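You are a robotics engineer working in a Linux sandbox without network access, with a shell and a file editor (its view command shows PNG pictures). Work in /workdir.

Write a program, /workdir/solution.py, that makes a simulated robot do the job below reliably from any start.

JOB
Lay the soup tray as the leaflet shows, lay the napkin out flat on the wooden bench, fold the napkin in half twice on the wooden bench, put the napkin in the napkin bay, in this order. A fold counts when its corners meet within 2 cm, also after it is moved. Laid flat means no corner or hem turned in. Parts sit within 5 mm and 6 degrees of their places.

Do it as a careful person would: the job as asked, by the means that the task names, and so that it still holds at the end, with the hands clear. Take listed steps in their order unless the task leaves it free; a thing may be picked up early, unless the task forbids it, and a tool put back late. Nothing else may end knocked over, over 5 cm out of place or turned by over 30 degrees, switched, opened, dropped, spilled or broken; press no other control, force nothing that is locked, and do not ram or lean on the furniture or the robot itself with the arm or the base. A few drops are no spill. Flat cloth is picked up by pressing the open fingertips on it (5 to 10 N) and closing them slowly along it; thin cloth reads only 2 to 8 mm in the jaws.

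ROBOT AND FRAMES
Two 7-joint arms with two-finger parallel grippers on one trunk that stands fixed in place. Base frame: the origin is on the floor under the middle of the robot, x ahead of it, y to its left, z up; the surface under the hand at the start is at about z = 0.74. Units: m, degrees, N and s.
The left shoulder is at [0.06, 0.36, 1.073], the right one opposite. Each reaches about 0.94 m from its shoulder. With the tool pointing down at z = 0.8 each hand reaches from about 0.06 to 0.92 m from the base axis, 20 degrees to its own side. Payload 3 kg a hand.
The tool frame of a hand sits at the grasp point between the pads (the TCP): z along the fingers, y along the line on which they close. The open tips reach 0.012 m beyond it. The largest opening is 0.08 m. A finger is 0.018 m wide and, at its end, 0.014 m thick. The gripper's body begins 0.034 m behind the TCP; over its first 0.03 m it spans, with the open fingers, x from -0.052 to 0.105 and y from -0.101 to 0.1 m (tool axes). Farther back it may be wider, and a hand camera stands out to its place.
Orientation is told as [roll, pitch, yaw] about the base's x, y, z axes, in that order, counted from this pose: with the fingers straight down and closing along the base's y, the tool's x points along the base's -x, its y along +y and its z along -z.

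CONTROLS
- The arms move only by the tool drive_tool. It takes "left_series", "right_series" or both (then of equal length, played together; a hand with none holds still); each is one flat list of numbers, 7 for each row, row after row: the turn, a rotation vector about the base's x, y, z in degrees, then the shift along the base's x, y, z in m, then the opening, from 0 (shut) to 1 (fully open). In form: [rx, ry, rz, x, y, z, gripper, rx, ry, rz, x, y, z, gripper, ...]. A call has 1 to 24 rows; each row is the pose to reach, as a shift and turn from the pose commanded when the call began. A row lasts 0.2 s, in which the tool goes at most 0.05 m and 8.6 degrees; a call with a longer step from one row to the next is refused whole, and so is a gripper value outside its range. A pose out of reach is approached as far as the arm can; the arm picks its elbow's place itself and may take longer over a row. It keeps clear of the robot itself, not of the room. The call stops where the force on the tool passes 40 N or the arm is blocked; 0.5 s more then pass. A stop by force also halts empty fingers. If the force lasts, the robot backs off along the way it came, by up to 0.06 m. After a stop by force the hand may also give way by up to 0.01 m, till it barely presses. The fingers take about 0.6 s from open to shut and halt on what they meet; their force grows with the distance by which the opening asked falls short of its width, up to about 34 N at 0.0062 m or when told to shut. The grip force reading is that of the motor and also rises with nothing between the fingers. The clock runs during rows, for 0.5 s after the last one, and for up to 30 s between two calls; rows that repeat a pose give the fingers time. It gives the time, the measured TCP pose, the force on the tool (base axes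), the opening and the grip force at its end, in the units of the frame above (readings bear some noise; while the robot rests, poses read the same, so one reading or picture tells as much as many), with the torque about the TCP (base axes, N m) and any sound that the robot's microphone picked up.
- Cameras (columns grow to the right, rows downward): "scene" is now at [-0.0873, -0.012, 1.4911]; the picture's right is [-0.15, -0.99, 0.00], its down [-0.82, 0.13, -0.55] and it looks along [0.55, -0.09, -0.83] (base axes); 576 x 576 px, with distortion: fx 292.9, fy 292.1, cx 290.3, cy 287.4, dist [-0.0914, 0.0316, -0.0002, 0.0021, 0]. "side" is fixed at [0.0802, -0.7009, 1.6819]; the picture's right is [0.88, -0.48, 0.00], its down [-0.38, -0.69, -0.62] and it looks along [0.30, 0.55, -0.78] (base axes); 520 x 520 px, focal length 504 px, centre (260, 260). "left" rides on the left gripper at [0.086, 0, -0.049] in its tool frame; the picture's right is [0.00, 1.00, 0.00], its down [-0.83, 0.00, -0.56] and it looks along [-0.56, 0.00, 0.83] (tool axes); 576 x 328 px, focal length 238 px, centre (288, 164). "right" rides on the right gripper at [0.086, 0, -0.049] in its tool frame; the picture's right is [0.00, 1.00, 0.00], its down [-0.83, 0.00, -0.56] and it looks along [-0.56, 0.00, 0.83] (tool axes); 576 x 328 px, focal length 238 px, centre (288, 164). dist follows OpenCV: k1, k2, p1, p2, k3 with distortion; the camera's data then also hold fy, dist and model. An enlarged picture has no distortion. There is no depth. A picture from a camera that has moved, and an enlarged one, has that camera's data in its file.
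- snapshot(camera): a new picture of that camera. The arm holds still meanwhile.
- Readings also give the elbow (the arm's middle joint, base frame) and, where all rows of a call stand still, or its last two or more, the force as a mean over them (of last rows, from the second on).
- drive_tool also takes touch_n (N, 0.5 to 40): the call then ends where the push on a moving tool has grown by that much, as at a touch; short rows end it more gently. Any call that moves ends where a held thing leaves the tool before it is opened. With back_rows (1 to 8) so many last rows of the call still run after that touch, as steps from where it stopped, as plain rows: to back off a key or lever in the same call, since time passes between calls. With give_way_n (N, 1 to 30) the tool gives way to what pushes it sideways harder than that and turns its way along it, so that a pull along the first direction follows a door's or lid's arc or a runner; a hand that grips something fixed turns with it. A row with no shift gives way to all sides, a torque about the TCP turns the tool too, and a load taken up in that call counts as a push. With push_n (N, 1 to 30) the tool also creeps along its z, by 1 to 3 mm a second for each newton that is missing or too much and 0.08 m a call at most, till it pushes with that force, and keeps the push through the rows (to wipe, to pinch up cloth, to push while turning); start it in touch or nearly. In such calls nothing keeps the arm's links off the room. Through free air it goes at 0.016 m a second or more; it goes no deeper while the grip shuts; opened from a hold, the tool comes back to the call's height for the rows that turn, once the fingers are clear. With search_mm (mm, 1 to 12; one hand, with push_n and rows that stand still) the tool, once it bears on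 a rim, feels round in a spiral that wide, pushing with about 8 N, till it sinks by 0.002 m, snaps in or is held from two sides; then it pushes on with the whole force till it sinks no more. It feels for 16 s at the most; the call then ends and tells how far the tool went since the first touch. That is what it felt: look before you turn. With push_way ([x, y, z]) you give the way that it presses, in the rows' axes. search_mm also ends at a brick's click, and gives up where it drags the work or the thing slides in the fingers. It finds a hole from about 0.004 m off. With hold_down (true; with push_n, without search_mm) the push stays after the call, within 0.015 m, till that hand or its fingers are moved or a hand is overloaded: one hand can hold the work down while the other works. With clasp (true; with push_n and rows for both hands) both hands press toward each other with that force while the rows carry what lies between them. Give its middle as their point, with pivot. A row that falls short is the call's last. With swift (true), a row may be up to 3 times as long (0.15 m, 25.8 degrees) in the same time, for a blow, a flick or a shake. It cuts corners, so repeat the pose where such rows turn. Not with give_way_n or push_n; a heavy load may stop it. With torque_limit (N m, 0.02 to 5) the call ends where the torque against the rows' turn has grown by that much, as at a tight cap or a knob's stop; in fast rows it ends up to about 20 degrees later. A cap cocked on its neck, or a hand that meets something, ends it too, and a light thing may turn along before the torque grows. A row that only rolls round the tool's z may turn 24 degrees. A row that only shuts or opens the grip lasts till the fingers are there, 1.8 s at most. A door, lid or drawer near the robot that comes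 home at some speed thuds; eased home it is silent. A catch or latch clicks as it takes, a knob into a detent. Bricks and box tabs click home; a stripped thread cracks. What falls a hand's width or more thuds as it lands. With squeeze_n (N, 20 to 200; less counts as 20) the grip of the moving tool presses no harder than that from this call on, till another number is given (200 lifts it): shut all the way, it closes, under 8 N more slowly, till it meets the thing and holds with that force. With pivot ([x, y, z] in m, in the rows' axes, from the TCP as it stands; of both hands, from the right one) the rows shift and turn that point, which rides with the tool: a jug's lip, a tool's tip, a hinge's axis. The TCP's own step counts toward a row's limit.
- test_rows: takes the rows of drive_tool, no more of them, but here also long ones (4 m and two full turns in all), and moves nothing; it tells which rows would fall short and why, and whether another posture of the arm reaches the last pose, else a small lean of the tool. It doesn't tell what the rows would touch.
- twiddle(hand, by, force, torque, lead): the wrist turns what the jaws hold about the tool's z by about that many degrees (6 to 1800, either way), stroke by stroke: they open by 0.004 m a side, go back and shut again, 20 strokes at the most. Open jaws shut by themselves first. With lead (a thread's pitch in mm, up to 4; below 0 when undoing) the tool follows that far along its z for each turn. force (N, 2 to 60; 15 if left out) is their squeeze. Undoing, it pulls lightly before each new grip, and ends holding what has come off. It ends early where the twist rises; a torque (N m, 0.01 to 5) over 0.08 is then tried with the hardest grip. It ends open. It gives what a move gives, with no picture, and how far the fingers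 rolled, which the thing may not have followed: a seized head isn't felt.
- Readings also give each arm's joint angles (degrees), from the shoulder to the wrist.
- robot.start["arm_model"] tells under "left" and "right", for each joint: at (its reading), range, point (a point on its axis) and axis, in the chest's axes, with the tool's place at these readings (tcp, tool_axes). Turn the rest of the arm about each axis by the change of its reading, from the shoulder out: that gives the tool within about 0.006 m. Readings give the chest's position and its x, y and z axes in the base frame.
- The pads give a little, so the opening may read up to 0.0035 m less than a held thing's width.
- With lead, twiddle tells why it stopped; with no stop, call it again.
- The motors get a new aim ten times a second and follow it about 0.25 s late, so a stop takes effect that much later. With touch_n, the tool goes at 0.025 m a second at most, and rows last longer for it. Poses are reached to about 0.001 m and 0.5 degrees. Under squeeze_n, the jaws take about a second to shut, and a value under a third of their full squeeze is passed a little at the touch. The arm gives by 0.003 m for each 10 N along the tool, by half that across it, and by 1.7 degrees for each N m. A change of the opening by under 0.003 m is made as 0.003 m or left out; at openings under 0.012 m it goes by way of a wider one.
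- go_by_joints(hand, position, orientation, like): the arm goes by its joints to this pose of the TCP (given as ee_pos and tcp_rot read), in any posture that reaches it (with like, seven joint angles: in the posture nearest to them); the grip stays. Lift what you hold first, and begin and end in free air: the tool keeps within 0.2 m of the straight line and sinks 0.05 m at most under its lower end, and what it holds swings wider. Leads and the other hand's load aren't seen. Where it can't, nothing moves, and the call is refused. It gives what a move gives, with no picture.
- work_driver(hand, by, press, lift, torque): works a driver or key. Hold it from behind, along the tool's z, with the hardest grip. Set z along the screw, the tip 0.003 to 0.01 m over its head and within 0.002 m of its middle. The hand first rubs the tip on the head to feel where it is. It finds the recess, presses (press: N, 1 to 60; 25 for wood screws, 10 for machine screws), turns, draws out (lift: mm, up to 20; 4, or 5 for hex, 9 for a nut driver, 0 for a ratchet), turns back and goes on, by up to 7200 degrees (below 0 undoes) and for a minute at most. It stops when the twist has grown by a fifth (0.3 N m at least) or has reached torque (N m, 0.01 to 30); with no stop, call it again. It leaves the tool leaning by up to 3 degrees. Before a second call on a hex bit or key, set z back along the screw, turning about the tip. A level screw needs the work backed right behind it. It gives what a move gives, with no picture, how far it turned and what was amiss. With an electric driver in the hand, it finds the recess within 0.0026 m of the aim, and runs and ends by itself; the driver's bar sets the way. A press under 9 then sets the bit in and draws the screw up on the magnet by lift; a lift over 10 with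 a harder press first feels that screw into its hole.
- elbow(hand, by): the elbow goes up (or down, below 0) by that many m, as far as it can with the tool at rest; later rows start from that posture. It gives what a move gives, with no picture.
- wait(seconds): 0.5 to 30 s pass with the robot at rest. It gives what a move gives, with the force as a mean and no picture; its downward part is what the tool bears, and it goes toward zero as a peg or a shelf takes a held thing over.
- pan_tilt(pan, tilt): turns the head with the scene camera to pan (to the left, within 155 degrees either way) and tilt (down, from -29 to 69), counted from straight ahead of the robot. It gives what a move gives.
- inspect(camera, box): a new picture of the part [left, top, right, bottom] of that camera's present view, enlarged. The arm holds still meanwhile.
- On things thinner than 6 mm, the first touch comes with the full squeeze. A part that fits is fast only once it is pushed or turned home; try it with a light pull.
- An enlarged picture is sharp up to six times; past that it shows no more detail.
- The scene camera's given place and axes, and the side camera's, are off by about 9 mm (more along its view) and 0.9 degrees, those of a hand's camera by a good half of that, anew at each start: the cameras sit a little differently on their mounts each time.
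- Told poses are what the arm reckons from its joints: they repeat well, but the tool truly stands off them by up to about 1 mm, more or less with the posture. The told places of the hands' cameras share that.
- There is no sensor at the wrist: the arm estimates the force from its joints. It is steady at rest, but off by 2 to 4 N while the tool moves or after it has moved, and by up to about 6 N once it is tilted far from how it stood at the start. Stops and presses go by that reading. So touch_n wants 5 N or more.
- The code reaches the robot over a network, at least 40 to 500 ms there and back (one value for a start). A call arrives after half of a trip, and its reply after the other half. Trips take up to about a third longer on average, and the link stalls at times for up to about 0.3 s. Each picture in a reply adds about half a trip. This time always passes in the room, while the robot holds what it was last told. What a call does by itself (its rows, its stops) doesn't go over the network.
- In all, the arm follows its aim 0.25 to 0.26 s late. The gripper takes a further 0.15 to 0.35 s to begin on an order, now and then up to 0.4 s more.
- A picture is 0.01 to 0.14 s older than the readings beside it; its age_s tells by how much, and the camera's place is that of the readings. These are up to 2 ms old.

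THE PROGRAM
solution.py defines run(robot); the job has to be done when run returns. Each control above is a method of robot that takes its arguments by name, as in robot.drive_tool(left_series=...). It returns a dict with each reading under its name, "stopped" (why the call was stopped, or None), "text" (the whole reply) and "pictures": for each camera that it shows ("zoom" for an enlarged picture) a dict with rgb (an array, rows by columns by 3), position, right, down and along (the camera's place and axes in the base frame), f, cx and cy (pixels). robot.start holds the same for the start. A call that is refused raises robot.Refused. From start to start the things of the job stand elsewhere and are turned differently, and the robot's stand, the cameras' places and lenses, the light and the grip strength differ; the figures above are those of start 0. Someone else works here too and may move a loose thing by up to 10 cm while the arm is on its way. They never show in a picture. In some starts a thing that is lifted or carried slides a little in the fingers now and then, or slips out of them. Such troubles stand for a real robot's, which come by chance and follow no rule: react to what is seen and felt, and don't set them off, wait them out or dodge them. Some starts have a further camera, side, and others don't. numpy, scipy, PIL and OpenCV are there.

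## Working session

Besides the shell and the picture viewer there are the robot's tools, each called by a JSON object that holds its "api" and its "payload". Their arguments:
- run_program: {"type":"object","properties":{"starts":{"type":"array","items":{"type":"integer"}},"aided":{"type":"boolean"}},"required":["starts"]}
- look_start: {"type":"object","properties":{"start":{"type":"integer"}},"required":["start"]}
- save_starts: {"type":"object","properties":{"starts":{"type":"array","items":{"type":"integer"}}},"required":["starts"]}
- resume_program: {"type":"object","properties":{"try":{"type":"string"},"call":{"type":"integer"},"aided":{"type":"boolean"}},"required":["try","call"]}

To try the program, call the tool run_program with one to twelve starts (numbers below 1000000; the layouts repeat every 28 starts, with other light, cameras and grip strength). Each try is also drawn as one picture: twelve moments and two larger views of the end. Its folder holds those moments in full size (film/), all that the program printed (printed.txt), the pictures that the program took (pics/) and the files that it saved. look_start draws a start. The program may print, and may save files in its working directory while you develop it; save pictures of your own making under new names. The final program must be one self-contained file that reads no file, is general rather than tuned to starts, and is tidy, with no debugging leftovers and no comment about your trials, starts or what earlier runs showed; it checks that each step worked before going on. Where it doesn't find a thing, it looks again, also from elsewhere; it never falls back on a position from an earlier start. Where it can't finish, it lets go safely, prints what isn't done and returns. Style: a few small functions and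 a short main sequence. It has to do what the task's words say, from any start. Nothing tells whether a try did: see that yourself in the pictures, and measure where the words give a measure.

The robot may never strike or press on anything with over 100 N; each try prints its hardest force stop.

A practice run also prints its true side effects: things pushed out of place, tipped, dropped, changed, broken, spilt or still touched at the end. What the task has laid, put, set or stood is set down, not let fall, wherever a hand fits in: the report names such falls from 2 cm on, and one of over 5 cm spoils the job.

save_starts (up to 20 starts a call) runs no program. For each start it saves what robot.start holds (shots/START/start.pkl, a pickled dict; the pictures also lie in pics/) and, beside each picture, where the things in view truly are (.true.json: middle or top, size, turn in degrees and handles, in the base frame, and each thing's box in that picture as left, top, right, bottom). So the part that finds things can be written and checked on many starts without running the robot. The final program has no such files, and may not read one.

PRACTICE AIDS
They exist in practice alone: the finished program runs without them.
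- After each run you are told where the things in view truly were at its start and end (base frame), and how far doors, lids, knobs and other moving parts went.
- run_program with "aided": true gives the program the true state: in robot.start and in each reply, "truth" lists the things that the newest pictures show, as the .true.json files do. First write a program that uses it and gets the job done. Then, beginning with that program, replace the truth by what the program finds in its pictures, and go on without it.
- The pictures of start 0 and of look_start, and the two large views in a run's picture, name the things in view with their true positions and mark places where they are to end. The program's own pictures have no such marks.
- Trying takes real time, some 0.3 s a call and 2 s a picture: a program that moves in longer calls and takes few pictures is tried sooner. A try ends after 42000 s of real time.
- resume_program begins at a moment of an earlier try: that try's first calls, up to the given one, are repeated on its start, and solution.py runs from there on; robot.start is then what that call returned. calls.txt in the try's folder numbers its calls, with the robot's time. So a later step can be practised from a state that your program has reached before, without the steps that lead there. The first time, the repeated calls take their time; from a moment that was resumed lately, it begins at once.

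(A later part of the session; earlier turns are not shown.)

```bash
cd /workdir; cat part/82_spreading*
```

```text
# ---------------------------------------------------------------- spreading the napkin

# A corner bends about CREASE from its tip. The way of the fingers that unbend it: how far in from there, and how high.
CREASE = 0.0134
LEAF = [(0, 0.045), (0, 0.0025), (0.008, 0.029), (0.05, 0.06), (0.1, 0.04), (0.11, 0.016)]


def sides_of(corners):
    return np.linalg.norm(np.roll(corners, -1, 0) - corners, axis=1)


def flaws(sheet):
    """The worst flaw of the nearly flat napkin's outline, where 1 is the limit."""
    corners, hems = sheet.corners(90), sheet.hems()
    apart = np.linalg.norm(corners[:, None] - sheet.outline, axis=2)
    tucked = 1 - uniform_filter1d(np.where(apart.min(0) > 0.035, hems, 1), 12, mode="wrap").min()
    notch = (((np.roll(sheet.outline, 7, 0) + np.roll(sheet.outline, -7, 0)) / 2 - sheet.outline) * -sheet.inward).sum(1).max()
    note("flat?", sheet.share, sides_of(corners), apart.min(1), hems.mean(), tucked, notch)  # DEV
    return max((1.02 - sheet.share) / 0.04, (SIDE - sides_of(corners).min()) / 0.013, apart.min(1).max() / 0.013,
               tucked / 0.55, notch / 0.005, (1 - hems.mean()) / 0.1)


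def look_at_corner(bench, xy, out):
    """The tip that the corner here should have and how far it falls short of that, as seen from a little outside."""
    def cost(option):
        span, spin = option
        return awkwardness(relief, {"left": viewpoint(target, span, yaw, 18, spin)}) + 20 * span - 0.2 * towards(yaw + spin + 30)[0]

    relief, target, yaw = bench.relief(), at(xy - 0.02 * out, BENCH), heading(-out)
    span, spin = min(itertools.product((0.24, 0.3, 0.36, 0.44), range(0, 360, 20)), key=cost)
    sheet = Sheet(bench.view("left", target, span, yaw, 18, spin=spin).without(bench.pieces), xy, BENCH + 0.001)
    tip, gap = sheet.enlarged(bench.arms, target[:2], 0.07).bluntness(xy, out)
    note_ear(sheet.view, xy, tip, gap, out)  # DEV
    return tip, gap


def unbend(bench, tip, out):
    """Take a corner that stands up between the fingers and turn a leaf of the napkin over by it, which bends it the other way."""
    def leaf(hand, yaw, lean):
        return [{hand: fingertips(tip - (CREASE + run) * out, z + 0.00016 * abs(lean), tool(heading(out) + yaw, lean))} for run, z in LEAF]

    def cost(option):
        return max(awkwardness(relief, poses) for poses in leaf(*option)) + abs(option[2]) / 8 + 3 * (option[0] == "right")

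    arms, relief = bench.arms, bench.relief()
    option = min(itertools.product(HANDS, (90, 270), (0, -10, 10, -20, 20)), key=cost)
    note("unbend", tip, option, cost(option))  # DEV
    require(cost(option) < 14, "the napkin's corner is out of reach")
    hand, (above, down, *way) = option[0], leaf(*option)
    if hand == "right":
        bench.rest("left")
    hover(bench, above, 0.028)
    require(not arms.go(down, step=0.01, hold=1), "the hand cannot get to the napkin")
    arms.go({hand: (None, None, 0.008)}, rows=5)
    arms.shut([hand])
    note_cloth(arms, "ear shut")  # DEV
    require(holding(arms), "the napkin's corner is turned under")
    arms.go(*way, step=0.015, hold=2)
    arms.go(*way[::-1], step=0.015, hold=1)
    arms.go({hand: (None, None, 0.03)}, rows=3, hold=1)
    withdraw(bench)


def mend_corner(bench, xy, out, limit):
    """Unbend this corner if it falls short by more than limit. Returns whether it is seen to lie flat."""
    try:
        for tries_left in (2, 1, 0):
            tip, gap = look_at_corner(bench, xy, out)
            if gap < limit or gap > 0.017 or not tries_left:
                return gap < limit
            unbend(bench, tip, out)
    except Unfinished as trouble:
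        note("TROUBLE", trouble)  # DEV
        withdraw(bench)
        return False


def dog_ears(bench, sheet, limit):
    """The corners of the nearly flat napkin that cannot be brought to lie flat."""
    corners = sheet.corners(90)
    return [xy for xy in corners if not mend_corner(bench, xy, unit(xy - corners.mean(0)), limit)]


def snug(sheet, hold):
    """The hold, moved across its line till each hand is at the edge of the cloth."""
    depths, inward = np.arange(-0.012, 0.03, 0.001), -towards(hold.way)
    left, right = (xy + depths[sheet.sample(sheet.mask, xy + depths[:, None] * inward).argmax()] * inward for xy in hold.ends.values())
    return Hold((left + right) / 2, hold.line + (heading(left - right) - hold.line + 180) % 360 - 180, hold.side, distance(left, right) / 2)


def choose_hold(bench, sheet, ease, failed, last, ears):
    """The best hold on one hem: wide, at corners, and rather not on the hem that was held last or at a dog-ear.

    Returns it and the ways, counted from its line, that the corners in it face; or None.
    """
    relief, points, count = bench.relief(), sheet.outline.copy(), len(sheet.outline)
    is_tip = np.zeros(count, bool)
    for k, point in sheet.tips().items():
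        points[np.arange(k - 2, k + 3) % count], is_tip[np.arange(k - 2, k + 3) % count] = point, True
    first, steps = (index.ravel() for index in np.mgrid[0:count, 36:min(count // 2, 82) + 1])
    final = (first + steps) % count
    a, b = points[first], points[final]
    chords, along = np.linalg.norm(b - a, axis=1), unit(b - a)
    inward = along[:, ::-1] * [-1, 1]
    sums = np.cumsum(np.tile(np.maximum(sheet.hems(), 0.65 * sheet.grain()), 2))
    score = ramp((sums[first + steps - 5] - sums[first + 5]) / (steps - 10), 0.35, 0.9)
    score *= (0.004 * steps < 1.04 * chords) & (chords < 1.03 * SIDE)
    for end, index, way in ((a, first, 1), (b, final, -1)):
        score *= (unit(points[(index + 6 * way) % count] - end) * way * along).sum(1) > 0.93
        for depth in (0.012, PLEAT + FOOT + 0.008):
            score *= sheet.sample(sheet.mask, end + 0.008 * way * along + depth * inward) > 0
    score *= chords + 0.07 * is_tip[first] * (is_tip[final] | (along @ towards(68) > 0)) + 0.07 * is_tip[final]
    if last is not None:
        score *= np.where(inward @ towards(last.way) < -0.8, 0.55, 1)
    for xy in ears:
        score *= np.where(np.minimum(*np.linalg.norm([a - xy, b - xy], axis=2)) < 0.05, 0.5, 1)
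    for hold in failed:
        score *= (np.linalg.norm((a + b) / 2 - hold.middle, axis=1) > 0.025) | (abs(chords / 2 - INSET - hold.half) > 0.02)
    best, seen = (0.035, None), set()
    for k in np.argsort(-score)[:np.count_nonzero(score)]:
        if score[k] > best[0] and (key := (first[k] // 3, final[k] // 3)) not in seen:
            seen.add(key)
            hold = Hold.between(a[k], b[k], INSET)
            value = score[k] * ease[hold.side, hold.half > 0.12] * (1 - hold_effort(relief, hold) / 16)
            if value > best[0] and is_free(bench, relief, np.array([a[k], b[k]]), 0.005):
                best = value, (snug(sheet, hold), [90 + 90 * side * hold.side for side, index in ((-1, first[k]), (1, final[k])) if is_tip[index]])
    note("choice", best[0], best[1] and (str(best[1][0]), best[1][1], hold_effort(relief, best[1][0])), is_tip.sum() // 5)  # DEV
    return best[1]


def lay_crowding(relief, end):
    """How near the hands come to other things, the left wrist to its shoulder and the arms to each other, in a lay at this end."""
    steps = [*SLOPE[2:], (-0.03, 0.04, -34), *LANDING, (0.01, 0.008, 0, FULLY_OPEN)]
    crowding = max(relief.crowding(hand_points(step[3] if step[3:] else 0) @ rotation.T + position)
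                   for step in steps for position, rotation in end.poses(*step).values())
    crowding += 4 * ramp(end.half, 0.12, 0.08) * ramp(end.line, 50, 20)
    return crowding + 60 * max(0.345 - off_left_shoulder(*end.poses(*SLOPE[-1])["left"]), 0)


def plan_lay(relief, squares, hold, corners):
    """The cost and place of the best lay by this hold: one that leaves the hem wanted next, that at a held corner, within reach."""
    options, wide, best = [], hold.half > 0.12, (np.inf, None)
    shifts = [(np.cos(np.radians(corners[0])), 0), (0, 5), (-1, 8)] if len(corners) == 1 else [(0, 0), (-1, 3)]
    for hems in squares:
        for way, (cost, hem, halving) in hems.items():
            folding = min(halving, hems[(way + 90) % 360][2] + 6)
            beside = min(hems[round(hem.line + a) % 360][0] for a in corners or (0, 180))
            later = 0.25 * min(hems[(way + 180) % 360][0], 12) + 0.5 * min(folding, 20) if wide else 0.6 * min(beside, 16)
            for shift, extra in shifts[:1 if wide else 3] if hem.side == hold.side and cost < 25 else ():
                end = hold.within(hem, shift)
                options.append((hold_effort(relief, end) + hang_effort(end, -SWEEP) + later + extra, (hem, shift)))
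    for cost, place in sorted(options, key=lambda option: option[0]):
        if cost < best[0]:
            cost += 2 * max(lay_crowding(relief, end.within(*place)) for end in (hold, widest(hold)))
            best = min(best, (cost, place), key=lambda option: option[0])
    note("ends", [(best[1] and str(hold.within(*best[1])), best[0])])  # DEV
    return best


def ease_of_lays(relief, squares):
    """How well, from 0 to 1, the napkin can be laid by a hem on either side of it, held narrowly or at full width."""
    return {(side, half > 0.12): ramp(plan_lay(relief, squares, Hold((0, 0), 90, side, half), [])[0], 50, 25)
            for side in (-1, 1) for half in (0.09, 0.139)}


def lay_by_two(bench, squares, hold, corners, over):
    """Lift the napkin by its hem and draw it out on the bench, with over on its other face. Returns where that hem lies now."""
    arms, (cost, place) = bench.arms, plan_lay(bench.relief(), squares, hold.reversed() if over else hold, corners)
    require(cost < 55, "there is no room on the bench for the napkin")
    if len(corners) == 2 and hold.half > 0.125:
        hover(bench, hold.wider(-0.025).astride(0.08), GAPE)
        hold = aim_at_corners(bench, hold)
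    else:
        hover(bench, hold.astride(0.045), GAPE)
    take(arms, hold, towards(hold.way))
    hold = hold.reversed() if over else hold
    carry(arms, hold, hold.within(*place), -AMIDST, HANG)
    end = draw_taut(arms, hold.within(*place), -AMIDST).within(*place)
    shake(arms, end, -AMIDST)
    require(not arms.go(end.poses(-SWEEP, HANG), step=0.03, hold=2), "the napkin could not be carried")
    note_cloth(arms, "settled")  # DEV
    arms.go(*(end.poses(*step) for step in SLOPE), step=0.035)
    require(has_brought(arms, end.poses(*SLOPE[-1]), 0.025), "the napkin could not be drawn out")
    set_down(arms, end)
    return end


def kite_pose(head, way, back, z):
    """The left hand's pose so far back from where it lays the napkin's head."""
    return fingertips(head - back * towards(way), z, tool(way % 180 - 90))


def plan_kite(bench):
    """The place and the way to which one hand best draws the napkin, so that both can then take a hem beside its head."""
    def cost(kite):
        head, way = kite
        right, left = head - 0.28 * towards(way + np.array([20, -20])).T
        hems = [min(hold_effort(relief, hem), 20) for hem in (Hold.between(right, head, 0.03), Hold.between(head, left, 0.03))]
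        at_head, at_tail = (effort(relief, {"left": kite_pose(head, way, back, 0.01)}) for back in (0, 0.33))
        hanging = stretch("left", *eased("left", *kite_pose(head, way, 0.41, 0.41)))
        return sum(hems) + 2 * at_head + min(at_tail, 20) / 2 + 10 * hanging ** 2 + 6 * (way > 180)

    relief, shape = bench.relief(), np.array([(0.03, 0), (-0.12, 0.06), (-0.12, -0.06), (-0.25, 0.11), (-0.25, -0.11), (-0.33, -0.08), (-0.39, 0)])
    kites = [(np.array([x, bench.left - y]), way) for x in np.arange(0.47, 0.8, 0.03) for y in np.arange(0.05, 0.5, 0.03)
             for way in (*range(30, 101, 10), *range(220, 281, 10))]
    kites = [(head, way) for head, way in kites if is_free(bench, relief, on_tray([*head, way], shape), 0.01)]
    require(kites, "there is no room on the bench for the napkin")
    note("kite", min(kites, key=cost), min(map(cost, kites)))  # DEV
    return min(kites, key=cost)


def choose_pinch(bench, sheet, shunned):
    """The left hand's pose for a pinch at a corner of the cloth, or else at its edge, but on the tray in its middle."""
    def cost(option):
        xy, extra, (position, rotation) = option
        return (effort(relief, {"left": (position - 0.008 * UP, rotation)}) + extra - 10 * distance(xy, sheet.middle)
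                + sum(8 * ramp(distance(xy, place), 0.16, 0.04) for place in shunned))

    relief, tips, options = bench.relief(), sheet.tips(), []
    places = [(sheet.outline[k] + 0.028 * sheet.inward[k], 4 * (k not in tips)) for k in [*tips, *range(0, len(sheet.outline), 6)]]
    if bench.is_on_tray(sheet.middle):
        places = [(sheet.middle + 0.02 * towards(a), 0) for a in range(0, 360, 45)]
    for xy, extra in places:
        if sheet.sample(sheet.mask, xy + 0.012 * towards(np.arange(0, 360, 60)).T).all() and xy[0] > bench.front + 0.03 and xy[1] < bench.left - 0.03:
            z, bearing = 0.016 + 0.008 * bench.is_on_tray(xy), heading(xy - SHOULDER["left"][:2])
            options += [(xy, extra + abs(lean) / 20, fingertips(xy, z, tool(bearing + yaw, lean)))
                        for yaw, lean in ((0, 0), (-60, 0), (-120, 0), (60, 0), (0, -12), (0, -20), (-170, 20), (-170, 30))]
    require(options, "the napkin lies where it cannot be picked up")
    note("by one", min(map(cost, options)), min(options, key=cost)[:2])  # DEV
    return min(options, key=cost)[2]


def lay_by_one(bench, pose, head, way):
    """Lift the napkin with the left hand and draw it out along way, up to the place for its head."""
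    arms, length = bench.arms, 0.39
    hover(bench, {"left": pose}, 0.04)
    pinch(arms, ["left"], np.zeros(2))
    middle = head - length / 2 * towards(way)
    lift = [(pose[0] + (length + 0.03 if bench.is_on_tray(pose[0]) else 0.1) * UP, pose[1]),
            (at(pose[0][:2] + 0.3 * (middle - pose[0][:2]), BENCH + length + 0.05), pose[1])]
    slope = [kite_pose(head, way, z, z) for z in (length + 0.02, 0.3, 0.2, 0.1, 0.008)]
    stopped = arms.go(*({"left": eased("left", *step)} for step in lift + slope[:1]), step=0.04, hold=2)
    require(not stopped and not arms.go(*({"left": eased("left", *step)} for step in slope[1:]), step=0.04), "the napkin could not be carried")
    press(arms, ["left"])
    work_fingers(arms, ["left"], 0.04, np.zeros(2))


def spread(bench, squares, near):
    """Lay the napkin out again and again, each time by a longer stretch of hem, till it lies flat.

    A corner that keeps turning under is brought to the top by turning the napkin over.
    Returns the napkin and the hold on the hem that was laid last, if any.
    """
    (head, way), ease = plan_kite(bench), ease_of_lays(bench.relief(), squares)
    holds, shunned, last, most, stalled, eared = [], [], None, 0, 0, False
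    for tries in range(60):
        sheet, ears, lenience = look_at_napkin(bench, near), [], 0.4 * ramp(tries, 14, 30)
        if sheet.share > 0.95:
            ears, sheet = dog_ears(bench, sheet, 0.0055 + lenience / 100), look_at_napkin(bench, sheet.middle)
        if sheet.share > 0.95 and flaws(sheet) < 1 + lenience and not ears:
            if min(hold_effort(bench.relief(), hold) for hold in creases(sheet.corners(90))) < 14:
                return sheet, last
        require(_D["sim"] < _D.get("limit", 1e9), "out of practice time")  # DEV
        most, stalled = (sheet.share, 0) if sheet.share > most + 0.05 else (most, stalled + (not holds))
        over = bool(ears and eared) and len(holds) < 3
        eases = {(-side if over else side, wide): value for (side, wide), value in ease.items()}
        choice = choose_hold(bench, sheet, eases, holds[:-2], last, ears) if stalled < (10 if sheet.share > 0.8 else 4) else None
        try:
            if choice:
                holds.append(choice[0])
                note("OVER", over, eared)  # DEV
                end = lay_by_two(bench, squares, *choice, over)
                holds, shunned, last, near = [], [], end, end.middle - SIDE / 2 * towards(end.way)
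                eared, most = (False, 0) if over else (eared or bool(ears), most)
            else:
                pose = choose_pinch(bench, sheet, shunned)
                shunned.append(pose[0])
                lay_by_one(bench, pose, head, way)
                holds, shunned, last, near, most, eared = [], [head], None, head - 0.16 * towards(way), 0, False
        except Unfinished as trouble:
            note("TROUBLE", trouble)  # DEV
            near = sheet.middle
        withdraw(bench)
    raise Unfinished("the napkin could not be laid flat")
```

```bash
cd /workdir; cat part/70_napkin*; cat part/25_arms*; cat part/90_main*
```

```text
# ---------------------------------------------------------------- seeing the napkin

SIDE, PIXEL = 0.30, 0.001


def line_through(points):
    """The line that fits these points best, in homogeneous form."""
    dx, dy, x, y = cv2.fitLine(np.float32(points * 1000), cv2.DIST_HUBER, 2, 0.01, 0.01)[:, 0]
    return np.cross([x / 1000, y / 1000, 1], [dx, dy, 0])


class Sheet:
    """The napkin as seen from straight above. Its outline runs anticlockwise, in steps of 4 mm."""

    def __init__(self, view, middle, z):
        self.view, self.z, self.corner = view, z, np.asarray(middle[:2]) - 0.4
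        tint, free = (ground(view, image, z, self.corner, (800, 800), PIXEL) for image in (view.tint, view.free))
        self.white = ramp(tint[..., 0], 0.8, 0.2).astype(np.float32)
        red = cv2.morphologyEx(np.uint8((tint[..., 0] > 0.4) & (tint[..., 1] < 0.05)) & free, cv2.MORPH_OPEN, np.ones((3, 3)))
        cloth = (tint[..., 0] - 2 * tint[..., 1] > 0.36) & cv2.dilate(red, disc(0.014)) & free
        cloth = cv2.morphologyEx(cloth, cv2.MORPH_CLOSE, disc(0.014))
        rim = max(cv2.findContours(cloth, cv2.RETR_EXTERNAL, cv2.CHAIN_APPROX_NONE)[0], key=cv2.contourArea, default=np.zeros((1, 1, 2), int))
        self.mask = cv2.fillPoly(np.zeros_like(cloth), [rim], 1)
        self.share = self.mask.sum() * (PIXEL / SIDE) ** 2
        self.whole = not (cv2.dilate(self.mask, disc(0.008)) > free).any()
        rim = gaussian_filter1d(self.corner + PIXEL * rim[:, 0, ::-1], 2.5, axis=0, mode="wrap")
        run = np.r_[0, np.cumsum(np.linalg.norm(np.diff(rim, axis=0), axis=1))]
        self.outline = np.array([np.interp(np.arange(0, run[-1] + 1e-6, 0.004), run, rim[:, k]) for k in (0, 1)]).T
        self.inward = unit(np.roll(self.outline, -2, 0) - np.roll(self.outline, 2, 0))[:, ::-1] * [-1, 1]
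        self.middle = (self.outline.min(0) + self.outline.max(0)) / 2

    def sample(self, image, xy):
        return map_coordinates(image, np.moveaxis((xy - self.corner) / PIXEL, -1, 0), order=1)

    def enlarged(self, arms, xy, reach):
        """What lies within reach of this place, from an enlarged picture of the left camera, which has not moved since."""
        pixels = self.view.project(np.array([at(xy + reach * towards(a), self.z) for a in range(0, 360, 45)]))
        part = np.clip([pixels.min(0), pixels.max(0)], 0, self.view.free.shape[::-1])
        require(np.ptp(part, axis=0).min() > 20, "the napkin's corner is not to be seen")
        return Sheet(arms.look("left", [int(value) for value in part.ravel()]), xy, self.z)

    def bluntness(self, xy, out):
        """The tip that the corner about here, which points along out, would have if it were sharp, and how far it falls short of that."""
        points = self.corner + PIXEL * np.argwhere(self.mask)
        points = points[np.linalg.norm(points - xy, axis=1) < 0.06]
        require(len(points), "the napkin's corner is not to be seen")
        axes, reach = towards(heading(out) + np.array([-45, 45])).T, (points @ out).max()
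        tip = (points[points @ out > reach - 0.01] @ axes.T).max(0) @ axes
        return tip, tip @ out - reach

    def hems(self):
        """How much each place of the outline is a hem: red at first, with a white line running along behind."""
        depths = np.arange(0.008, 0.043, 0.002)
        inward = unit(gaussian_filter1d(self.inward, 2, axis=0, mode="wrap"))
        across = self.sample(self.white * self.mask, self.outline[:, None] + depths[:, None] * inward[:, None])
        across = uniform_filter1d(across, 10, axis=0, mode="wrap")
        return ramp(across[:, depths > 0.024].max(1) - across[:, depths < 0.021].max(1), 0.2, 0.5)

    def grain(self):
        """How much each place of the outline runs along the lines of the pattern."""
        dx, dy = np.gradient(cv2.GaussianBlur(self.white, (0, 0), 2)) * cv2.erode(self.mask, disc(0.012))
        size, bearing = np.hypot(dx, dy), 4 * np.arctan2(dy, dx)
        total, cos, sin = (self.sample(cv2.GaussianBlur(size * part, (0, 0), 12), self.outline + 0.02 * self.inward)
                           for part in (1, np.cos(bearing), np.sin(bearing)))
        bearing = 4 * np.arctan2(*gaussian_filter1d(self.inward, 3, axis=0, mode="wrap").T[::-1])
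        return ramp((cos * np.cos(bearing) + sin * np.sin(bearing)) / (total + 1e-6), 0.1, 0.5)

    def tips(self):
        """The square corners of the outline that look like the napkin's own: {place in the outline: point}."""
        outline, depths, tips = self.outline, np.arange(0.006, 0.058, 0.002), {}
        lines = [np.exp(-((depths - margin) / 0.005) ** 2) for margin in np.arange(0.024, 0.043, 0.003)]
        jut = ((np.roll(outline, 8, 0) / 2 + np.roll(outline, -8, 0) / 2 - outline) * self.inward).sum(1)
        for k in np.flatnonzero((jut > 0.012) & (jut == maximum_filter1d(jut, 11, mode="wrap"))):
            ahead, behind = (outline[(k + way * np.array([3, 7, 12])) % len(outline)] for way in (1, -1))
            a, b = unit(ahead[2] - ahead[0]), unit(behind[2] - behind[0])
            if 55 < angle(a, b) < 125:
                point = ahead[1] + a * np.linalg.solve(np.c_[a, -b], behind[1] - ahead[1])[0]
                white = self.sample(self.white * self.mask, point + depths[:, None, None] * a + depths[:, None] * b)
                if max(np.corrcoef(white.ravel(), np.maximum.outer(p, q).ravel())[0, 1] for p in lines for q in lines) > 0.62:
                    tips[k] = point
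        return tips

    def corner_near(self, xy, ways):
        """The corner about here between the edges that face these two ways, or None."""
        axes = towards(np.array(ways)).T
        near = (self.outline - xy) @ axes.T
        near = near[abs(near).max(1) < 0.08]
        tip = near[near.sum(1).argmax()] if len(near) else np.ones(2)
        return xy + near[np.linalg.norm(near - tip, axis=1) < 0.009].max(0) @ axes if abs(tip).max() < 0.05 else None

    def corners(self, line):
        """The corners of the quadrangle that fits the outline, anticlockwise; the first side runs about along line."""
        slope = -cv2.minAreaRect(np.float32(self.outline * [1000, -1000]))[2]
        slope += 90 * round((line - slope) / 90)
        lines = []
        for a in slope + np.arange(0, 360, 90):
            along, depth = (self.outline @ np.array([towards(a), towards(a + 90)]).T).T
            along, depth = ramp(along, along.min(), along.max()), ramp(depth, depth.min(), depth.max())
            lines.append(line_through(self.outline[(abs(along - 0.5) < 0.36) & (depth < 0.4)]))
        crossings = np.cross(np.roll(lines, 1, axis=0), lines)
        return crossings[:, :2] / crossings[:, 2:]


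def make_way(bench, xy):
    """Take the right hand well aside if the left one is to work at a place on its side."""
    if xy[1] < 0.08:
        bench.rest("right")


def look_at_napkin(bench, xy, span=0.42):
    """The napkin as the left camera shows it from above, sought from this place on."""
    for place in (xy, (0.75, bench.left - 0.2), (0.45, bench.left - 0.22), bench.tray, (0.8, bench.left - 0.25)):
        for _ in range(5):
            make_way(bench, place)
            yaw, slant = (30, 5) if place[1] < -0.05 else (0, np.clip((place[0] - 0.55) * 120, 0, 30))
            view = bench.view("left", place[:2] + 0.1 * span * towards(yaw), span, yaw, slant)
            sheet = Sheet(view.without(bench.pieces), place, FLOOR if bench.is_on_tray(place) else BENCH + 0.001)
            note_sheet(sheet)  # DEV
            if sheet.share < 0.06:
                break
            if sheet.whole and distance(sheet.middle, place) < 0.12:
                return sheet
            place, span = sheet.middle + 0.5 * (not sheet.whole) * (sheet.middle - place[:2]), min(span + 0.03, 0.5)
        else:
            return sheet
    raise Unfinished("the napkin was not found")


# ---------------------------------------------------------------- the arms

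SHOULDER = {"left": np.array([0.06, 0.36, 1.073]), "right": np.array([0.06, -0.36, 1.073])}
LENS, SIGHT = np.array([0.086, 0.0, -0.049]), unit(np.array([-0.56, 0.0, 0.83]))
FULLY_OPEN = 0.08


def box(low, high, pitch=0.012):
    return np.array(list(itertools.product(*(np.linspace(a, b, int((b - a) / pitch) + 2) for a, b in zip(low, high)))))


BODY = np.vstack([box((-0.021, -0.102, -0.036), (0.021, 0.102, -0.035)), box((-0.02, -0.1, -0.105), (0.02, 0.1, -0.06), 0.04),
                  box((-0.053, -0.017, -0.08), (-0.03, 0.017, -0.035), 0.02), box((0.07, -0.016, -0.07), (0.104, 0.016, -0.042), 0.02),
                  box((-0.045, -0.045, -0.15), (0.045, 0.045, -0.11), 0.05), box((-0.08, -0.08, -0.24), (0.08, 0.08, -0.17), 0.08)])
FINGER = np.vstack([box((-0.009, 0, -0.008), (0.009, 0.014, 0.012), 0.007), box((-0.01, 0.008, -0.035), (0.01, 0.026, -0.024), 0.01)])


def fingers(opening):
    return [(FINGER + [0, opening / 2, 0]) * [1, side, 1] for side in (-1, 1)]


def hand_points(opening):
    return np.vstack([BODY, *fingers(opening)])


def yaw_and_lean(hand, position, rotation):
    """The tool's yaw, taken within the range of the arm's last joint, that range's middle, and the tool's lean."""
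    lean = swing(-UP, rotation[:, 2])
    middle = heading(position - 0.2 * rotation[:, 2] - SHOULDER[hand]) + (45 if hand == "right" else -45)
    yaw = middle + (heading(-(lean.T @ rotation)[:, 0]) - middle + 180) % 360 - 180
    return yaw, middle, Rot.from_matrix(lean).as_rotvec()


def stretch(hand, position, rotation):
    """How near the elbow is to fully bent or fully straight: 0 is easy, from 1 on the pose is out of reach."""
    wrist = position - 0.207 * rotation[:, 2] - SHOULDER[hand]
    along = wrist @ rotation[:, 2]
    span = np.hypot(along, np.linalg.norm(wrist - along * rotation[:, 2]) - 0.088)
    return max(0, (0.29 - span) / 0.06, (span - 0.64) / 0.065)


def strain(hand, position, rotation):
    """The same for the elbow and the last joint together."""
    yaw, middle, _ = yaw_and_lean(hand, position, rotation)
    return max(stretch(hand, position, rotation), (abs(yaw - middle) - 100) / 45)


def eased(hand, position, rotation):
    """The pose, leant towards or away from the shoulder as far as it takes to bring it well within reach."""
    across = np.cross(UP, position - SHOULDER[hand])
    for lean in sorted(range(-40, 41, 2), key=abs):
        if stretch(hand, position, turn(across, lean) @ rotation) < 0.75:
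            return position, turn(across, lean) @ rotation
    return position, rotation


def between(hand, start, end, shares):
    """Poses on the way from start to end, turning the way round that the last joint allows."""
    (yaw0, _, lean0), (yaw1, _, lean1) = yaw_and_lean(hand, *start[:2]), yaw_and_lean(hand, *end[:2])
    return [(start[0] + s * (end[0] - start[0]),
             Rot.from_rotvec(lean0 + s * (lean1 - lean0)).as_matrix() @ tool(yaw0 + s * (yaw1 - yaw0))) for s in shares]


def viewpoint(target, span, yaw, slant, spin=0):
    """The tool's pose from which its camera looks at target, slant degrees off straight down and turned about its sight by spin."""
    rotation = turn(at(towards(yaw + 90), 0), -slant) @ tool(yaw + spin, 34)
    return target - rotation @ (span * SIGHT + LENS), rotation


def as_rows(origin, way):
    """The numbers for drive_tool that lead from the origin's pose through these (position, rotation, opening)."""
    return [float(value) for position, rotation, opening in way for value in (
        *Rot.from_matrix(rotation @ origin[1].T).as_rotvec(degrees=True), *(position - origin[0]), np.clip(opening / FULLY_OPEN, 0, 1))]


class Arms:
    """The robot, its latest readings and what has been learnt of its hand cameras."""

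    def __init__(self, robot):
        self.robot, self.state, self.misses = robot, dict(robot.start), 0
        self.opening = {hand: FULLY_OPEN for hand in HANDS}
        self.mount = {hand: np.zeros(6) for hand in HANDS}
        self.wood = {hand: np.array([0.22, 0.35]) for hand in HANDS}

    def pose(self, hand):
        rotation = Rot.from_euler("xyz", self.state[hand + "_tcp_rot"], degrees=True).as_matrix() @ DOWN
        return np.array(self.state[hand + "_ee_pos"]), rotation

    def width(self, hand):
        return self.state[hand + "_gripper_width"]

    def path(self, goals, step, rows):
        """Rows of (position, rotation, opening) for each hand; None in a goal keeps what was before."""
        now = {hand: (*self.pose(hand), self.opening[hand]) for hand in goals[0]}
        path = {hand: [] for hand in now}
        for goal in goals:
            ends = {hand: tuple(a if b is None else b for a, b in itertools.zip_longest(now[hand], goal[hand])) for hand in now}
            count = rows
            for hand in now:
                sweep = [Rot.from_matrix(r) for _, r in between(hand, now[hand], ends[hand], np.linspace(0, 1, 7))]
                degrees = 6 * max(np.degrees((a.inv() * b).magnitude()) for a, b in zip(sweep, sweep[1:]))
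                count = max(count, int(degrees / 8) + 1, int(np.linalg.norm(ends[hand][0] - now[hand][0]) / step) + 1)
            shares = np.arange(1, count + 1) / count
            for hand in now:
                openings = now[hand][2] + shares * (ends[hand][2] - now[hand][2])
                path[hand] += [(*p, o) for p, o in zip(between(hand, now[hand], ends[hand], shares), openings)]
            now = ends
        return path

    def go(self, *goals, step=0.045, rows=1, hold=0, **options):
        """Drive through the goals, each {hand: (position, rotation, opening)}. Returns why it stopped, or None."""
        path = {hand: way + way[-1:] * hold for hand, way in self.path(goals, step, rows).items()}
        origin = {hand: self.pose(hand) for hand in path}
        for first in range(0, len(next(iter(path.values()))), 24):
            series = {}
            for hand, way in path.items():
                part = way[first:first + 24]
                series[hand + "_series"] = as_rows(origin[hand], part)
                origin[hand], self.opening[hand] = part[-1][:2], part[-1][2]
            self.state.update(self.robot.drive_tool(**series, **options))
            note_move(self, path, origin, options)  # DEV
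            if self.state["stopped"]:
                return self.state["stopped"]
            if "push_n" not in options and not all(self.is_at(hand, *origin[hand]) for hand in path):
                return "fell short"
        return None

    def shut(self, hands):
        """Shut the fingers till they grip with their full force."""
        for _ in range(4):
            if not self.go({hand: (None, None, 0.0) for hand in hands}, hold=2) and all(
                    self.state[hand + "_grip_force"] > 15 for hand in hands):
                return

    def is_at(self, hand, position, rotation):
        here, turned = self.pose(hand)
        return np.linalg.norm(here - position) < 0.008 and Rot.from_matrix(turned @ rotation.T).magnitude() < 0.06

    def repose(self, hand, position, rotation):
        """Go by the joints, through free air, into the arm's natural posture for this pose."""
        yaw, middle, _ = yaw_and_lean(hand, position, rotation)
        side = 1 if hand == "right" else -1
        like = [side * (middle - side * 45), 10, 0, 125, 0, 45, side * (middle - yaw) - 45]
        try:
            self.state.update(self.robot.go_by_joints(
                hand=hand, position=position.tolist(), like=[float(joint) for joint in like],
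                orientation=Rot.from_matrix(rotation @ DOWN).as_euler("xyz", degrees=True).tolist()))
            note("repose", hand, position, self.state[hand + "_joint angles"])  # DEV
        except self.robot.Refused:
            note("repose refused", hand, position)  # DEV
            return False
        return self.is_at(hand, position, rotation)

    def look(self, hand, part=None):
        """A picture by this hand's camera, or an enlarged part of one, with its own fingers masked out."""
        reply = self.robot.snapshot(camera=hand) if part is None else self.robot.inspect(camera=hand, box=part)
        view = View(reply["pictures"][hand if part is None else "zoom"], self.mount[hand], self.wood[hand])
        position, rotation = self.pose(hand)
        for finger in fingers(self.width(hand)):
            view.free &= ~view.cover(finger @ rotation.T + position, 7)
        note_view(self, hand, reply, view)  # DEV
        return view


# ---------------------------------------------------------------- the job

def look_round(bench):
    """Find the tray with each hand's camera, the bench's edges, the leaflet and the tableware."""
    bench.rest("right")
    bench.find_tray("left")
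    bench.find_edges()
    bench.rest("left")
    bench.find_tray("right")
    bench.find_leaflet()
    bench.find_pieces(WARE)


def stand_clear(bench):
    """Set down whatever is still held and take both hands away."""
    arms = bench.arms
    if bench.held:
        descend(arms, "right", at(arms.pose("right")[0], BENCH + 0.012), arms.pose("right")[1])
        let_go(arms, min(WIDTHS[bench.held.kind] + 0.009, FULLY_OPEN))
        bench.held = None
    for step in (withdraw, lambda bench: bench.rest("right"), lambda bench: bench.rest("left")):
        with contextlib.suppress(Unfinished):
            step(bench)


def run(robot):
    bench = Bench(Arms(robot))
    steps = [(look_round, "find the things"), (lay_tray, "lay the tray"),
             (serve_napkin, "lay the napkin flat, fold it twice and put it in its bay"), (check_tray, "check the tray once more")]
    try:
        while steps:
            steps[0][0](bench)
            note_step(bench, steps[0][1])  # DEV
            steps.pop(0)
    except (Unfinished, robot.Refused) as trouble:
        print(f"Stopped, because {trouble}. Not done:", "; ".join(name for _, name in steps))
    stand_clear(bench)
```

```bash
cd /workdir; cat part/50_bench*; cat dev/full_run.py dev/cloth_run.py; cat tools/ed.py; cat build.py
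```

```text
# ---------------------------------------------------------------- the bench and what stands on it

CELL, CORNER, CELLS = 0.002, np.array([-0.1, -1.0]), (650, 950)
MARGINS = (0.004, 0.007, 0.011, 0.018)
COUNTS = {"lid": 1, "bowl": 1, "tumbler": 1, "stand": 1, "coaster": 1, "shaker": 1, "dish": 3}
WARE, REST = (0.48, -0.47), {"left": np.array([0.42, 0.56, 1.02]), "right": np.array([0.42, -0.56, 1.02])}


def cells(points):
    index = np.clip(np.rint((np.asarray(points)[..., :2] - CORNER) / CELL).astype(int), 0, np.subtract(CELLS, 1))
    return index[..., 0], index[..., 1]


def disc(radius):
    reach = int(radius / CELL + 0.5)
    return np.uint8(np.hypot(*np.mgrid[-reach:reach + 1, -reach:reach + 1]) <= radius / CELL + 0.3)


def tray_points(tray):
    tops = [box((x0, y0, height), (x1, y1, height), 0.003) for x0, y0, x1, y1, height in WALLS]
    points = np.vstack([*tops, box((-0.16, -0.145, 0), (0.16, 0.145, 0), 0.005), TRAY_EDGES[:, [0, 1, 4]]])
    return np.c_[on_tray(tray, points), FLOOR + points[:, 2]]


def leaflet_body(leaflet):
    """The leaflet's sloping face and the prop behind it."""
    across, up, _ = box((-0.21, 0, 0), (0.21, 0.4, 0), 0.005).T
    points = leaflet_points(leaflet[None], across, up)[0]
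    return np.c_[points[:, :2], np.minimum(points[:, 2], BENCH + 0.267)]


def moved_with(piece, before, after):
    """The piece after the tray under it has gone from one pose to the other."""
    return piece.within(at(before, 0), turn(UP, before[2])).moved(at(after, 0), turn(UP, after[2]))


class Relief:
    """The height of what stands on the bench, cell by cell, grown sideways by each of the margins."""

    def __init__(self, ground_heights, points):
        heights = ground_heights.copy()
        np.maximum.at(heights, cells(points), points[:, 2])
        self.grown = np.array([cv2.dilate(heights, disc(margin)) for margin in MARGINS])

    def rise(self, points):
        """For each margin, how far the points would have to rise to be clear."""
        return (self.grown[(slice(None), *cells(points))] - points[:, 2]).max(1)

    def crowding(self, points):
        return np.dot(self.rise(points) > -0.001, (20, 3, 1, 0.3))


class Bench:
    """Where everything was last seen, and the moves that keep clear of it. held is the piece in the right tool's frame."""

    def __init__(self, arms):
        self.arms, self.tray, self.leaflet, self.held, self.front, self.left = arms, None, None, None, None, None
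        self.pieces, self.vacated = [], []
        self.heights = np.full(CELLS, BENCH, np.float32)
        for shoulder in SHOULDER.values():
            cv2.circle(self.heights, tuple(int(k) for k in cells(shoulder)[::-1]), int(0.11 / CELL), 1.15, -1)

    def relief(self, without=None):
        points = [np.zeros((0, 3))] + [piece.skin() for piece in self.pieces if piece is not without]
        points += [] if self.tray is None else [tray_points(self.tray)]
        points += [] if self.leaflet is None else [leaflet_body(self.leaflet)]
        return Relief(self.heights, np.vstack(points))

    def room(self, xy):
        """Whether a piece can stand here, as far as the bench's edges, the leaflet and the clutter go."""
        ahead, across = in_tray(self.leaflet, xy)
        on_bench = xy[0] > self.front + 0.012 and xy[1] < self.left - 0.012
        return on_bench and self.heights[cells(xy)] < BENCH + 0.02 and not (-0.005 < ahead < 0.25 and abs(across) < 0.21)

    def is_on_tray(self, xy):
        return np.all(abs(in_tray(self.tray, xy)) < [0.16, 0.145])

    def levels(self, xy):
        """The heights of what a piece may stand on here."""
        return (FLOOR,) if self.is_on_tray(xy) else (BENCH, BENCH + 0.01)

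    def route(self, hand, position, rotation):
        """Poses that lead up, across at the lowest safe height, and down to this pose."""
        relief, start = self.relief(), self.arms.pose(hand)
        solid = np.vstack([hand_points(self.arms.width(hand))] + ([self.held.skin()] if self.held and hand == "right" else []))
        yaws = [yaw_and_lean(hand, *pose)[0] for pose in (start, (position, rotation))]
        count = int(max(np.linalg.norm(position - start[0]) / 0.04, abs(yaws[1] - yaws[0]) / 6.5)) + 2
        straight = between(hand, start, (position, rotation), np.linspace(0, 1, count))
        level, way = BENCH, straight
        for _ in range(2):
            rises = [(p[2], relief.rise(solid @ r.T + p)[-1] + 0.015) for p, r in way]
            level = max([level] + [z + rise for z, rise in rises if rise > 0])
            way = [eased(hand, at(p, max(p[2], level)), r) for p, r in straight]
        return way[int(start[0][2] > level):] + [(position, rotation)] * int(position[2] < level)

    def travel(self, hand, position, rotation, opening=None):
        """Move over everything on the bench to this pose, or as near to it as the arm comes with ease."""
        for _ in range(3):
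            way = self.route(hand, position, rotation)
            stopped = self.arms.go(*({hand: (*pose, opening if k else None)} for k, pose in enumerate(way, len(way) == 1)))
            if not stopped or "left the tool" in stopped:
                return
            here, turned = self.arms.pose(hand)
            self.arms.go({hand: eased(hand, at(here, max(here[2], BENCH + 0.22)), turned)})
            self.arms.repose(hand, *eased(hand, at(position, max(position[2], BENCH + 0.24)), rotation))
        raise Unfinished(f"the {hand} arm cannot get to {np.round(position, 2)}")

    def rest(self, hand):
        self.travel(hand, REST[hand], tool(0), FULLY_OPEN)

    def look(self, hand):
        return self.arms.look(hand).without([self.held.moved(*self.arms.pose("right"))] if self.held else [])

    def view(self, hand, xy, span, yaw, slant, z=BENCH, spin=0):
        """A picture of this place from so far away, or from as near to that as the arm gets."""
        target = at(xy, z)
        position, rotation = viewpoint(target, span, yaw, slant, spin)
        leans = [turn(np.cross(UP, target - SHOULDER[hand]), lean) for lean in sorted(range(-30, 31, 2), key=abs)]
        pose = min(((target + lean @ (position - target), lean @ rotation) for lean in leans), key=lambda pose: max(stretch(hand, *pose), 0.74))
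        with contextlib.suppress(Unfinished):
            self.travel(hand, *pose, None if self.held else FULLY_OPEN)
        return self.look(hand)

    def set_tray(self, tray):
        """Take this for the tray's pose; what stands on it has gone along."""
        self.pieces = [moved_with(p, self.tray, tray) if self.is_on_tray(p.middle) else p for p in self.pieces]
        self.tray = tray

    def find_tray(self, hand):
        """Find the tray, and by it this camera's true place on its mount and the colour of the bench's wood."""
        arms, side = self.arms, 1 if hand == "right" else -1
        for xy in ((0.45, -0.05), (0.45, -0.25), (0.45, 0.1), (0.38, -0.1)):
            overview = self.view(hand, xy, 0.48, 0, 0)
            tray, _, quality = fit_tray(search_tray(overview), [overview])
            note("tray searched", tray, quality)  # DEV
            if quality > 0.3:
                self.set_tray(tray)
                yaw = heading(at(tray, 0) - SHOULDER[hand])
                views = [overview] + [self.view(hand, tray, span, yaw + side * a, slant) for span, a, slant in ((0.34, 60, 15), (0.26, -90, 20))]
                views = [view.without(self.pieces) for view in views]
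                tray, mount, quality = fit_tray(tray, views, arms.mount[hand], (0.014, 0.01, 0.006, 0.003, 0.002))
                note_tray("tray", tray, quality, mount)  # DEV
                if quality > 0.5:
                    self.set_tray(tray)
                    arms.mount[hand], arms.wood[hand] = mount, arms.wood[hand] + wood_tint(overview, tray)
                    return
        raise Unfinished("the tray was not found")

    def find_edges(self):
        """Where the bench ends in front and on the left: lines that two views agree on, with no bright wood beyond."""
        corner, step, rises = np.array([0.18, self.tray[1] + 0.26]), np.repeat([-1.0, 1.0], 4), []
        for middle in ((0.25, 0.1), (0.32, 0.18)):
            view = self.view("left", corner + middle, 0.45, 0, 0)
            wood = ground(view, ramp(view.tint.sum(2), -0.2, 0) * ramp(view.light, -1.4, -0.4), BENCH, corner, (170, 260), CELL)
            rises.append([np.correlate(np.median(wood[:110, :130], axis=1), step), np.correlate(np.median(wood[90:], axis=0), -step)])
        self.front, self.left = corner + CELL * np.array([np.minimum(*rise).argmax() + 4 for rise in zip(*rises)])
        note("edges", self.front, self.left)  # DEV

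    def follow_tray(self, hand, view):
        """Bring the tray's pose up to date by this view, or seek the tray anew if it has been moved."""
        tray, _, quality = fit_tray(self.tray, [view.without(self.pieces)], reaches=(0.005, 0.002, 0.001), slack=(0.002, 0.002, 0.3))
        note_tray("local", tray, quality)  # DEV
        if quality > 0.45:
            self.set_tray(tray)
        else:
            self.find_tray(hand)

    def find_leaflet(self):
        self.leaflet = search_leaflet([self.view("right", (0.72, y), 0.5, yaw, 42) for y, yaw in ((-0.02, 0), (-0.2, 0))])
        note_leaflet(self.leaflet)  # DEV

    def note_clutter(self, views):
        """Enter the tableware's board and the cloth that lies about, both more yellow than the bench."""
        for yellow, z, top in ((0.14, 0.01, 0.01), (0.44, 0.03, 0.06)):
            seen = [ground(view, view.free, BENCH + z, CORNER, CELLS, CELL) for view in views]
            shown = [ground(view, view.free & (view.tint[..., 1] > yellow), BENCH + z, CORNER, CELLS, CELL) for view in views]
            patch = cv2.morphologyEx(np.uint8(sum(shown) > 0.6 * sum(seen)), cv2.MORPH_OPEN, disc(0.012))
            self.heights = np.maximum(self.heights, BENCH + top * patch.astype(np.float32))

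    def missing(self):
        return {kind: count - have for kind, count in COUNTS.items() if (have := sum(p.kind == kind for p in self.pieces)) < count}

    def find_pieces(self, near):
        """Look round this place, then over the rest of the bench, till every piece is found."""
        places = [(near, 0.42, 0), (near, 0.32, 35), (WARE, 0.42, 20), (self.tray, 0.42, 0), ((0.6, -0.55), 0.42, 0),
                  ((0.4, -0.65), 0.42, 0), ((0.45, 0.1), 0.42, 35)]
        for xy, span, yaw in places + [(xy, span - 0.06, yaw - 25) for xy, span, yaw in places]:
            if not self.missing():
                return
            views = [self.view("right", xy, span, yaw + a, slant) for a, slant in ((90, 25), (0, 0), (-70, 25))]
            self.note_clutter(views)
            for kind, count in self.missing().items():
                self.pieces += search_pieces(kind, count, views, self, xy, 1.6 * span)
        if self.missing():
            raise Unfinished("not found: " + ", ".join(self.missing()))

    def beside(self, piece):
        """The pieces but this one and those that it stands on or under."""
        return [other for other in self.pieces if distance(other.middle, piece.middle) > 0.02]

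    def seen_again(self, piece, view):
        """The piece as this view shows it, or None if it is no longer about there."""
        view = view.without(self.beside(piece))
        fit = fit_piece(piece, [view], SLIDING, (0.005, 0.003, 0.002))
        fit.colour = coloured_share(fit, [view])
        note_piece("again", fit, piece)  # DEV
        return fit if convincing(fit, expected=True) and np.linalg.norm(fit.middle - piece.middle) < 0.012 else None

    def refresh(self, piece, view):
        """The piece as this view shows it. If that leaves doubt, it is measured or sought, and None is returned."""
        seen = self.seen_again(piece, view)
        if seen and (piece.measured or (convincing(seen) and distance(seen.middle, piece.middle) < 0.004 and piece.tilt() < 1)):
            self.pieces[self.pieces.index(piece)] = seen
            return seen
        return self.measure(piece)

    def check_pieces(self, view, pieces):
        """Seek again those of these pieces that this view should show where they were, and does not."""
        self.seek([piece for piece in pieces
                   if view.without(self.beside(piece)).sees(piece.skin()).mean() > 0.7 and not self.seen_again(piece, view)])

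    def measure(self, piece):
        """Fit the piece anew from three sides, or else seek it."""
        yaw = heading(piece.middle - SHOULDER["right"]) + 30
        views = [self.view("right", piece.middle, 0.24, yaw + a, 25, piece.middle[2]).without(self.beside(piece)) for a in (80, 0, -80)]
        fit = best_fit(piece.kind, piece.middle, [piece.lowest()], views)
        note_piece("measured", fit, piece)  # DEV
        if convincing(fit, expected=distance(fit.middle, piece.middle) < 0.006):
            self.pieces[self.pieces.index(piece)], fit.measured = fit, True
        else:
            self.seek([piece])

    def seek(self, gone):
        self.pieces = [piece for piece in self.pieces if piece not in gone]
        if gone:
            self.find_pieces(gone[0].middle)
def start_no(robot):
    return _STARTS.get(tuple(float(x) for x in np.round(robot.start['left_ee_pos'],3)),0)
_run,_stand,_look,_put=run,stand_clear,look_at_napkin,put_in_bay
def look_at_napkin(bench,xy,span=0.42):
    sheet=_look(bench,xy,span)
    if span<0.35 and sheet.share<0.35:
        p=sheet.view.project(np.c_[sheet.outline,np.full(len(sheet.outline),BENCH+.005)]); a,b=p.min(0)-12,p.max(0)+12
        with contextlib.suppress(Exception): bench.arms.look('left',[int(max(a[0],0)),int(max(a[1],0)),int(min(b[0],576)),int(min(b[1],328))]); note('  zoom',_D['n'])
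    return sheet
def stand_clear(bench):
    note('JOB END t=%d'%_D['sim'])
    try:
        while _D['sim']<_D['limit']-330 and bench.pieces and not bench.held and bench.left:
            serve_napkin(bench); note('DONE t=%d'%_D['sim'])
    except Unfinished as trouble: note('UNFINISHED',trouble)
    _stand(bench)
def run(robot):
    _D['watch']=True; _D['limit']=1900; s=start_no(robot); _D['snaps']=('in bay',); _D['c']=s
    note('start',s)
    robot.pan_tilt(pan=10,tilt=52)
    try: _run(robot); note('END')
    except Exception:
        import traceback; note('CRASH',traceback.format_exc())
_STARTS={(0.496, 0.175, 1.02): 0, (0.518, 0.177, 1.041): 1, (0.601, 0.231, 1.052): 2, (0.539, 0.196, 1.068): 3, (0.577, 0.224, 1.039): 4, (0.5, 0.152, 0.999): 5, (0.602, 0.341, 1.073): 6, (0.406, 0.056, 1.067): 7, (0.508, 0.179, 1.046): 8, (0.632, 0.28, 1.065): 9, (0.546, 0.287, 1.076): 10, (0.437, 0.278, 1.038): 11, (0.613, 0.281, 1.048): 12, (0.541, 0.272, 1.045): 13, (0.594, 0.186, 0.999): 14, (0.601, 0.212, 1.014): 15, (0.477, 0.274, 1.029): 16, (0.605, 0.242, 1.035): 17, (0.596, 0.336, 0.978): 18, (0.629, 0.187, 1.016): 19, (0.54, 0.174, 1.031): 20, (0.581, 0.255, 1.047): 21, (0.65, 0.253, 1.061): 22, (0.619, 0.213, 0.978): 23, (0.637, 0.162, 1.003): 24, (0.577, 0.165, 1.036): 25, (0.564, 0.221, 0.999): 26, (0.492, 0.18, 1.069): 27}
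import re as _re
def start_no(robot):
    m=_re.search(r'start(\d+)',_os.getcwd())
    key=tuple(np.round(robot.start['left_ee_pos'],3))
    return int(m[1]) if m else _STARTS.get(key,0)
def setup(robot):
    _D['watch']=True
    bench=Bench(Arms(robot))
    robot.pan_tilt(pan=22,tilt=52)
    bench.rest("right"); bench.find_tray("left"); bench.find_edges(); bench.rest("left")
    bench.find_tray("right"); bench.find_leaflet(); bench.travel("right",*STANDBY)
    for step in LAYING: bench.pieces.append(place_of(bench,step))
    _pickle.dump(dict(tray=bench.tray,leaflet=bench.leaflet,front=bench.front,left=bench.left,mount=bench.arms.mount,wood=bench.arms.wood),open('bench.pkl','wb'))
    return bench
_look=look_at_napkin
def look_at_napkin(bench,xy,span=0.42):
    sheet=_look(bench,xy,span)
    if span<0.35 and sheet.share<0.6:
        p=sheet.view.project(np.c_[sheet.outline,np.full(len(sheet.outline),BENCH+.005)]); a,b=p.min(0)-12,p.max(0)+12
        with contextlib.suppress(Exception): bench.arms.look('left',[int(max(a[0],0)),int(max(a[1],0)),int(min(b[0],576)),int(min(b[1],328))]); note('  zoom',_D['n'])
    return sheet
def run(robot):
    global PLEAT,FOOT
    s=start_no(robot); note('start',s,_os.getcwd())
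    _D['limit']=1250; _D['snaps']=('in bay',)
    bench=setup(robot)
    try:
        while _D['sim']<_D['limit']-330: serve_napkin(bench); note('DONE')
    except Unfinished as trouble: note('UNFINISHED',trouble)
    except Exception:
        import traceback; note('CRASH',traceback.format_exc())
_ORDER=[0,1,3,5,7,11,12,13,15,20,21,22]
_STARTS={(0.496, 0.175, 1.02): 0, (0.518, 0.177, 1.041): 1, (0.601, 0.231, 1.052): 2, (0.539, 0.196, 1.068): 3, (0.577, 0.224, 1.039): 4, (0.5, 0.152, 0.999): 5, (0.602, 0.341, 1.073): 6, (0.406, 0.056, 1.067): 7, (0.508, 0.179, 1.046): 8, (0.632, 0.28, 1.065): 9, (0.546, 0.287, 1.076): 10, (0.437, 0.278, 1.038): 11, (0.613, 0.281, 1.048): 12, (0.541, 0.272, 1.045): 13, (0.594, 0.186, 0.999): 14, (0.601, 0.212, 1.014): 15, (0.477, 0.274, 1.029): 16, (0.605, 0.242, 1.035): 17, (0.596, 0.336, 0.978): 18, (0.629, 0.187, 1.016): 19, (0.54, 0.174, 1.031): 20, (0.581, 0.255, 1.047): 21, (0.65, 0.253, 1.061): 22, (0.619, 0.213, 0.978): 23, (0.637, 0.162, 1.003): 24, (0.577, 0.165, 1.036): 25, (0.564, 0.221, 0.999): 26, (0.492, 0.18, 1.069): 27}
def sub(f,a,b):
    f='/workdir/part/'+f.replace('.py','')+'.py' if '/' not in f else f
    s=open(f).read(); assert s.count(a)==1,(f,a,s.count(a)); open(f,'w').write(s.replace(a,b))
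def swap(f,start,end,new):
    """replace from start up to (not including) end; end None = to the end of file"""
    f='/workdir/part/'+f.replace('.py','')+'.py' if '/' not in f else f
    s=open(f).read(); assert s.count(start)==1,(f,start,s.count(start)); i=s.index(start); j=len(s) if end is None else s.index(end,i+1)
    open(f,'w').write(s[:i]+new+s[j:])
"""python build.py [final] [extra.py]: join part/*.py into solution.py"""
import glob,sys
src=''.join(open(f).read() for f in sorted(glob.glob('/workdir/part/*.py')))
if 'final' in sys.argv: src=''.join(l for l in src.splitlines(True) if not l.rstrip().endswith('# DEV'))
else:
    src+=open('/workdir/dev/hooks.py').read()
    for f in sys.argv[1:]: src+='\n\n'+open(f).read()
compile(src,'solution.py','exec'); open('/workdir/solution.py','w').write(src); print(len(src.splitlines()),'lines')
import dis,builtins,types
def _codes(c):
    yield c
    for k in c.co_consts:
        if isinstance(k,types.CodeType): yield from _codes(k)
top=compile(src,'solution.py','exec')
made={i.argval for c in _codes(top) for i in dis.get_instructions(c) if i.opname in('STORE_NAME','STORE_GLOBAL')}|set(dir(builtins))
bad={(i.argval,c.co_name) for c in _codes(top) for i in dis.get_instructions(c) if i.opname in('LOAD_GLOBAL','LOAD_NAME') and i.argval not in made}
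print('UNDEFINED',bad) if bad else print('names ok')
```

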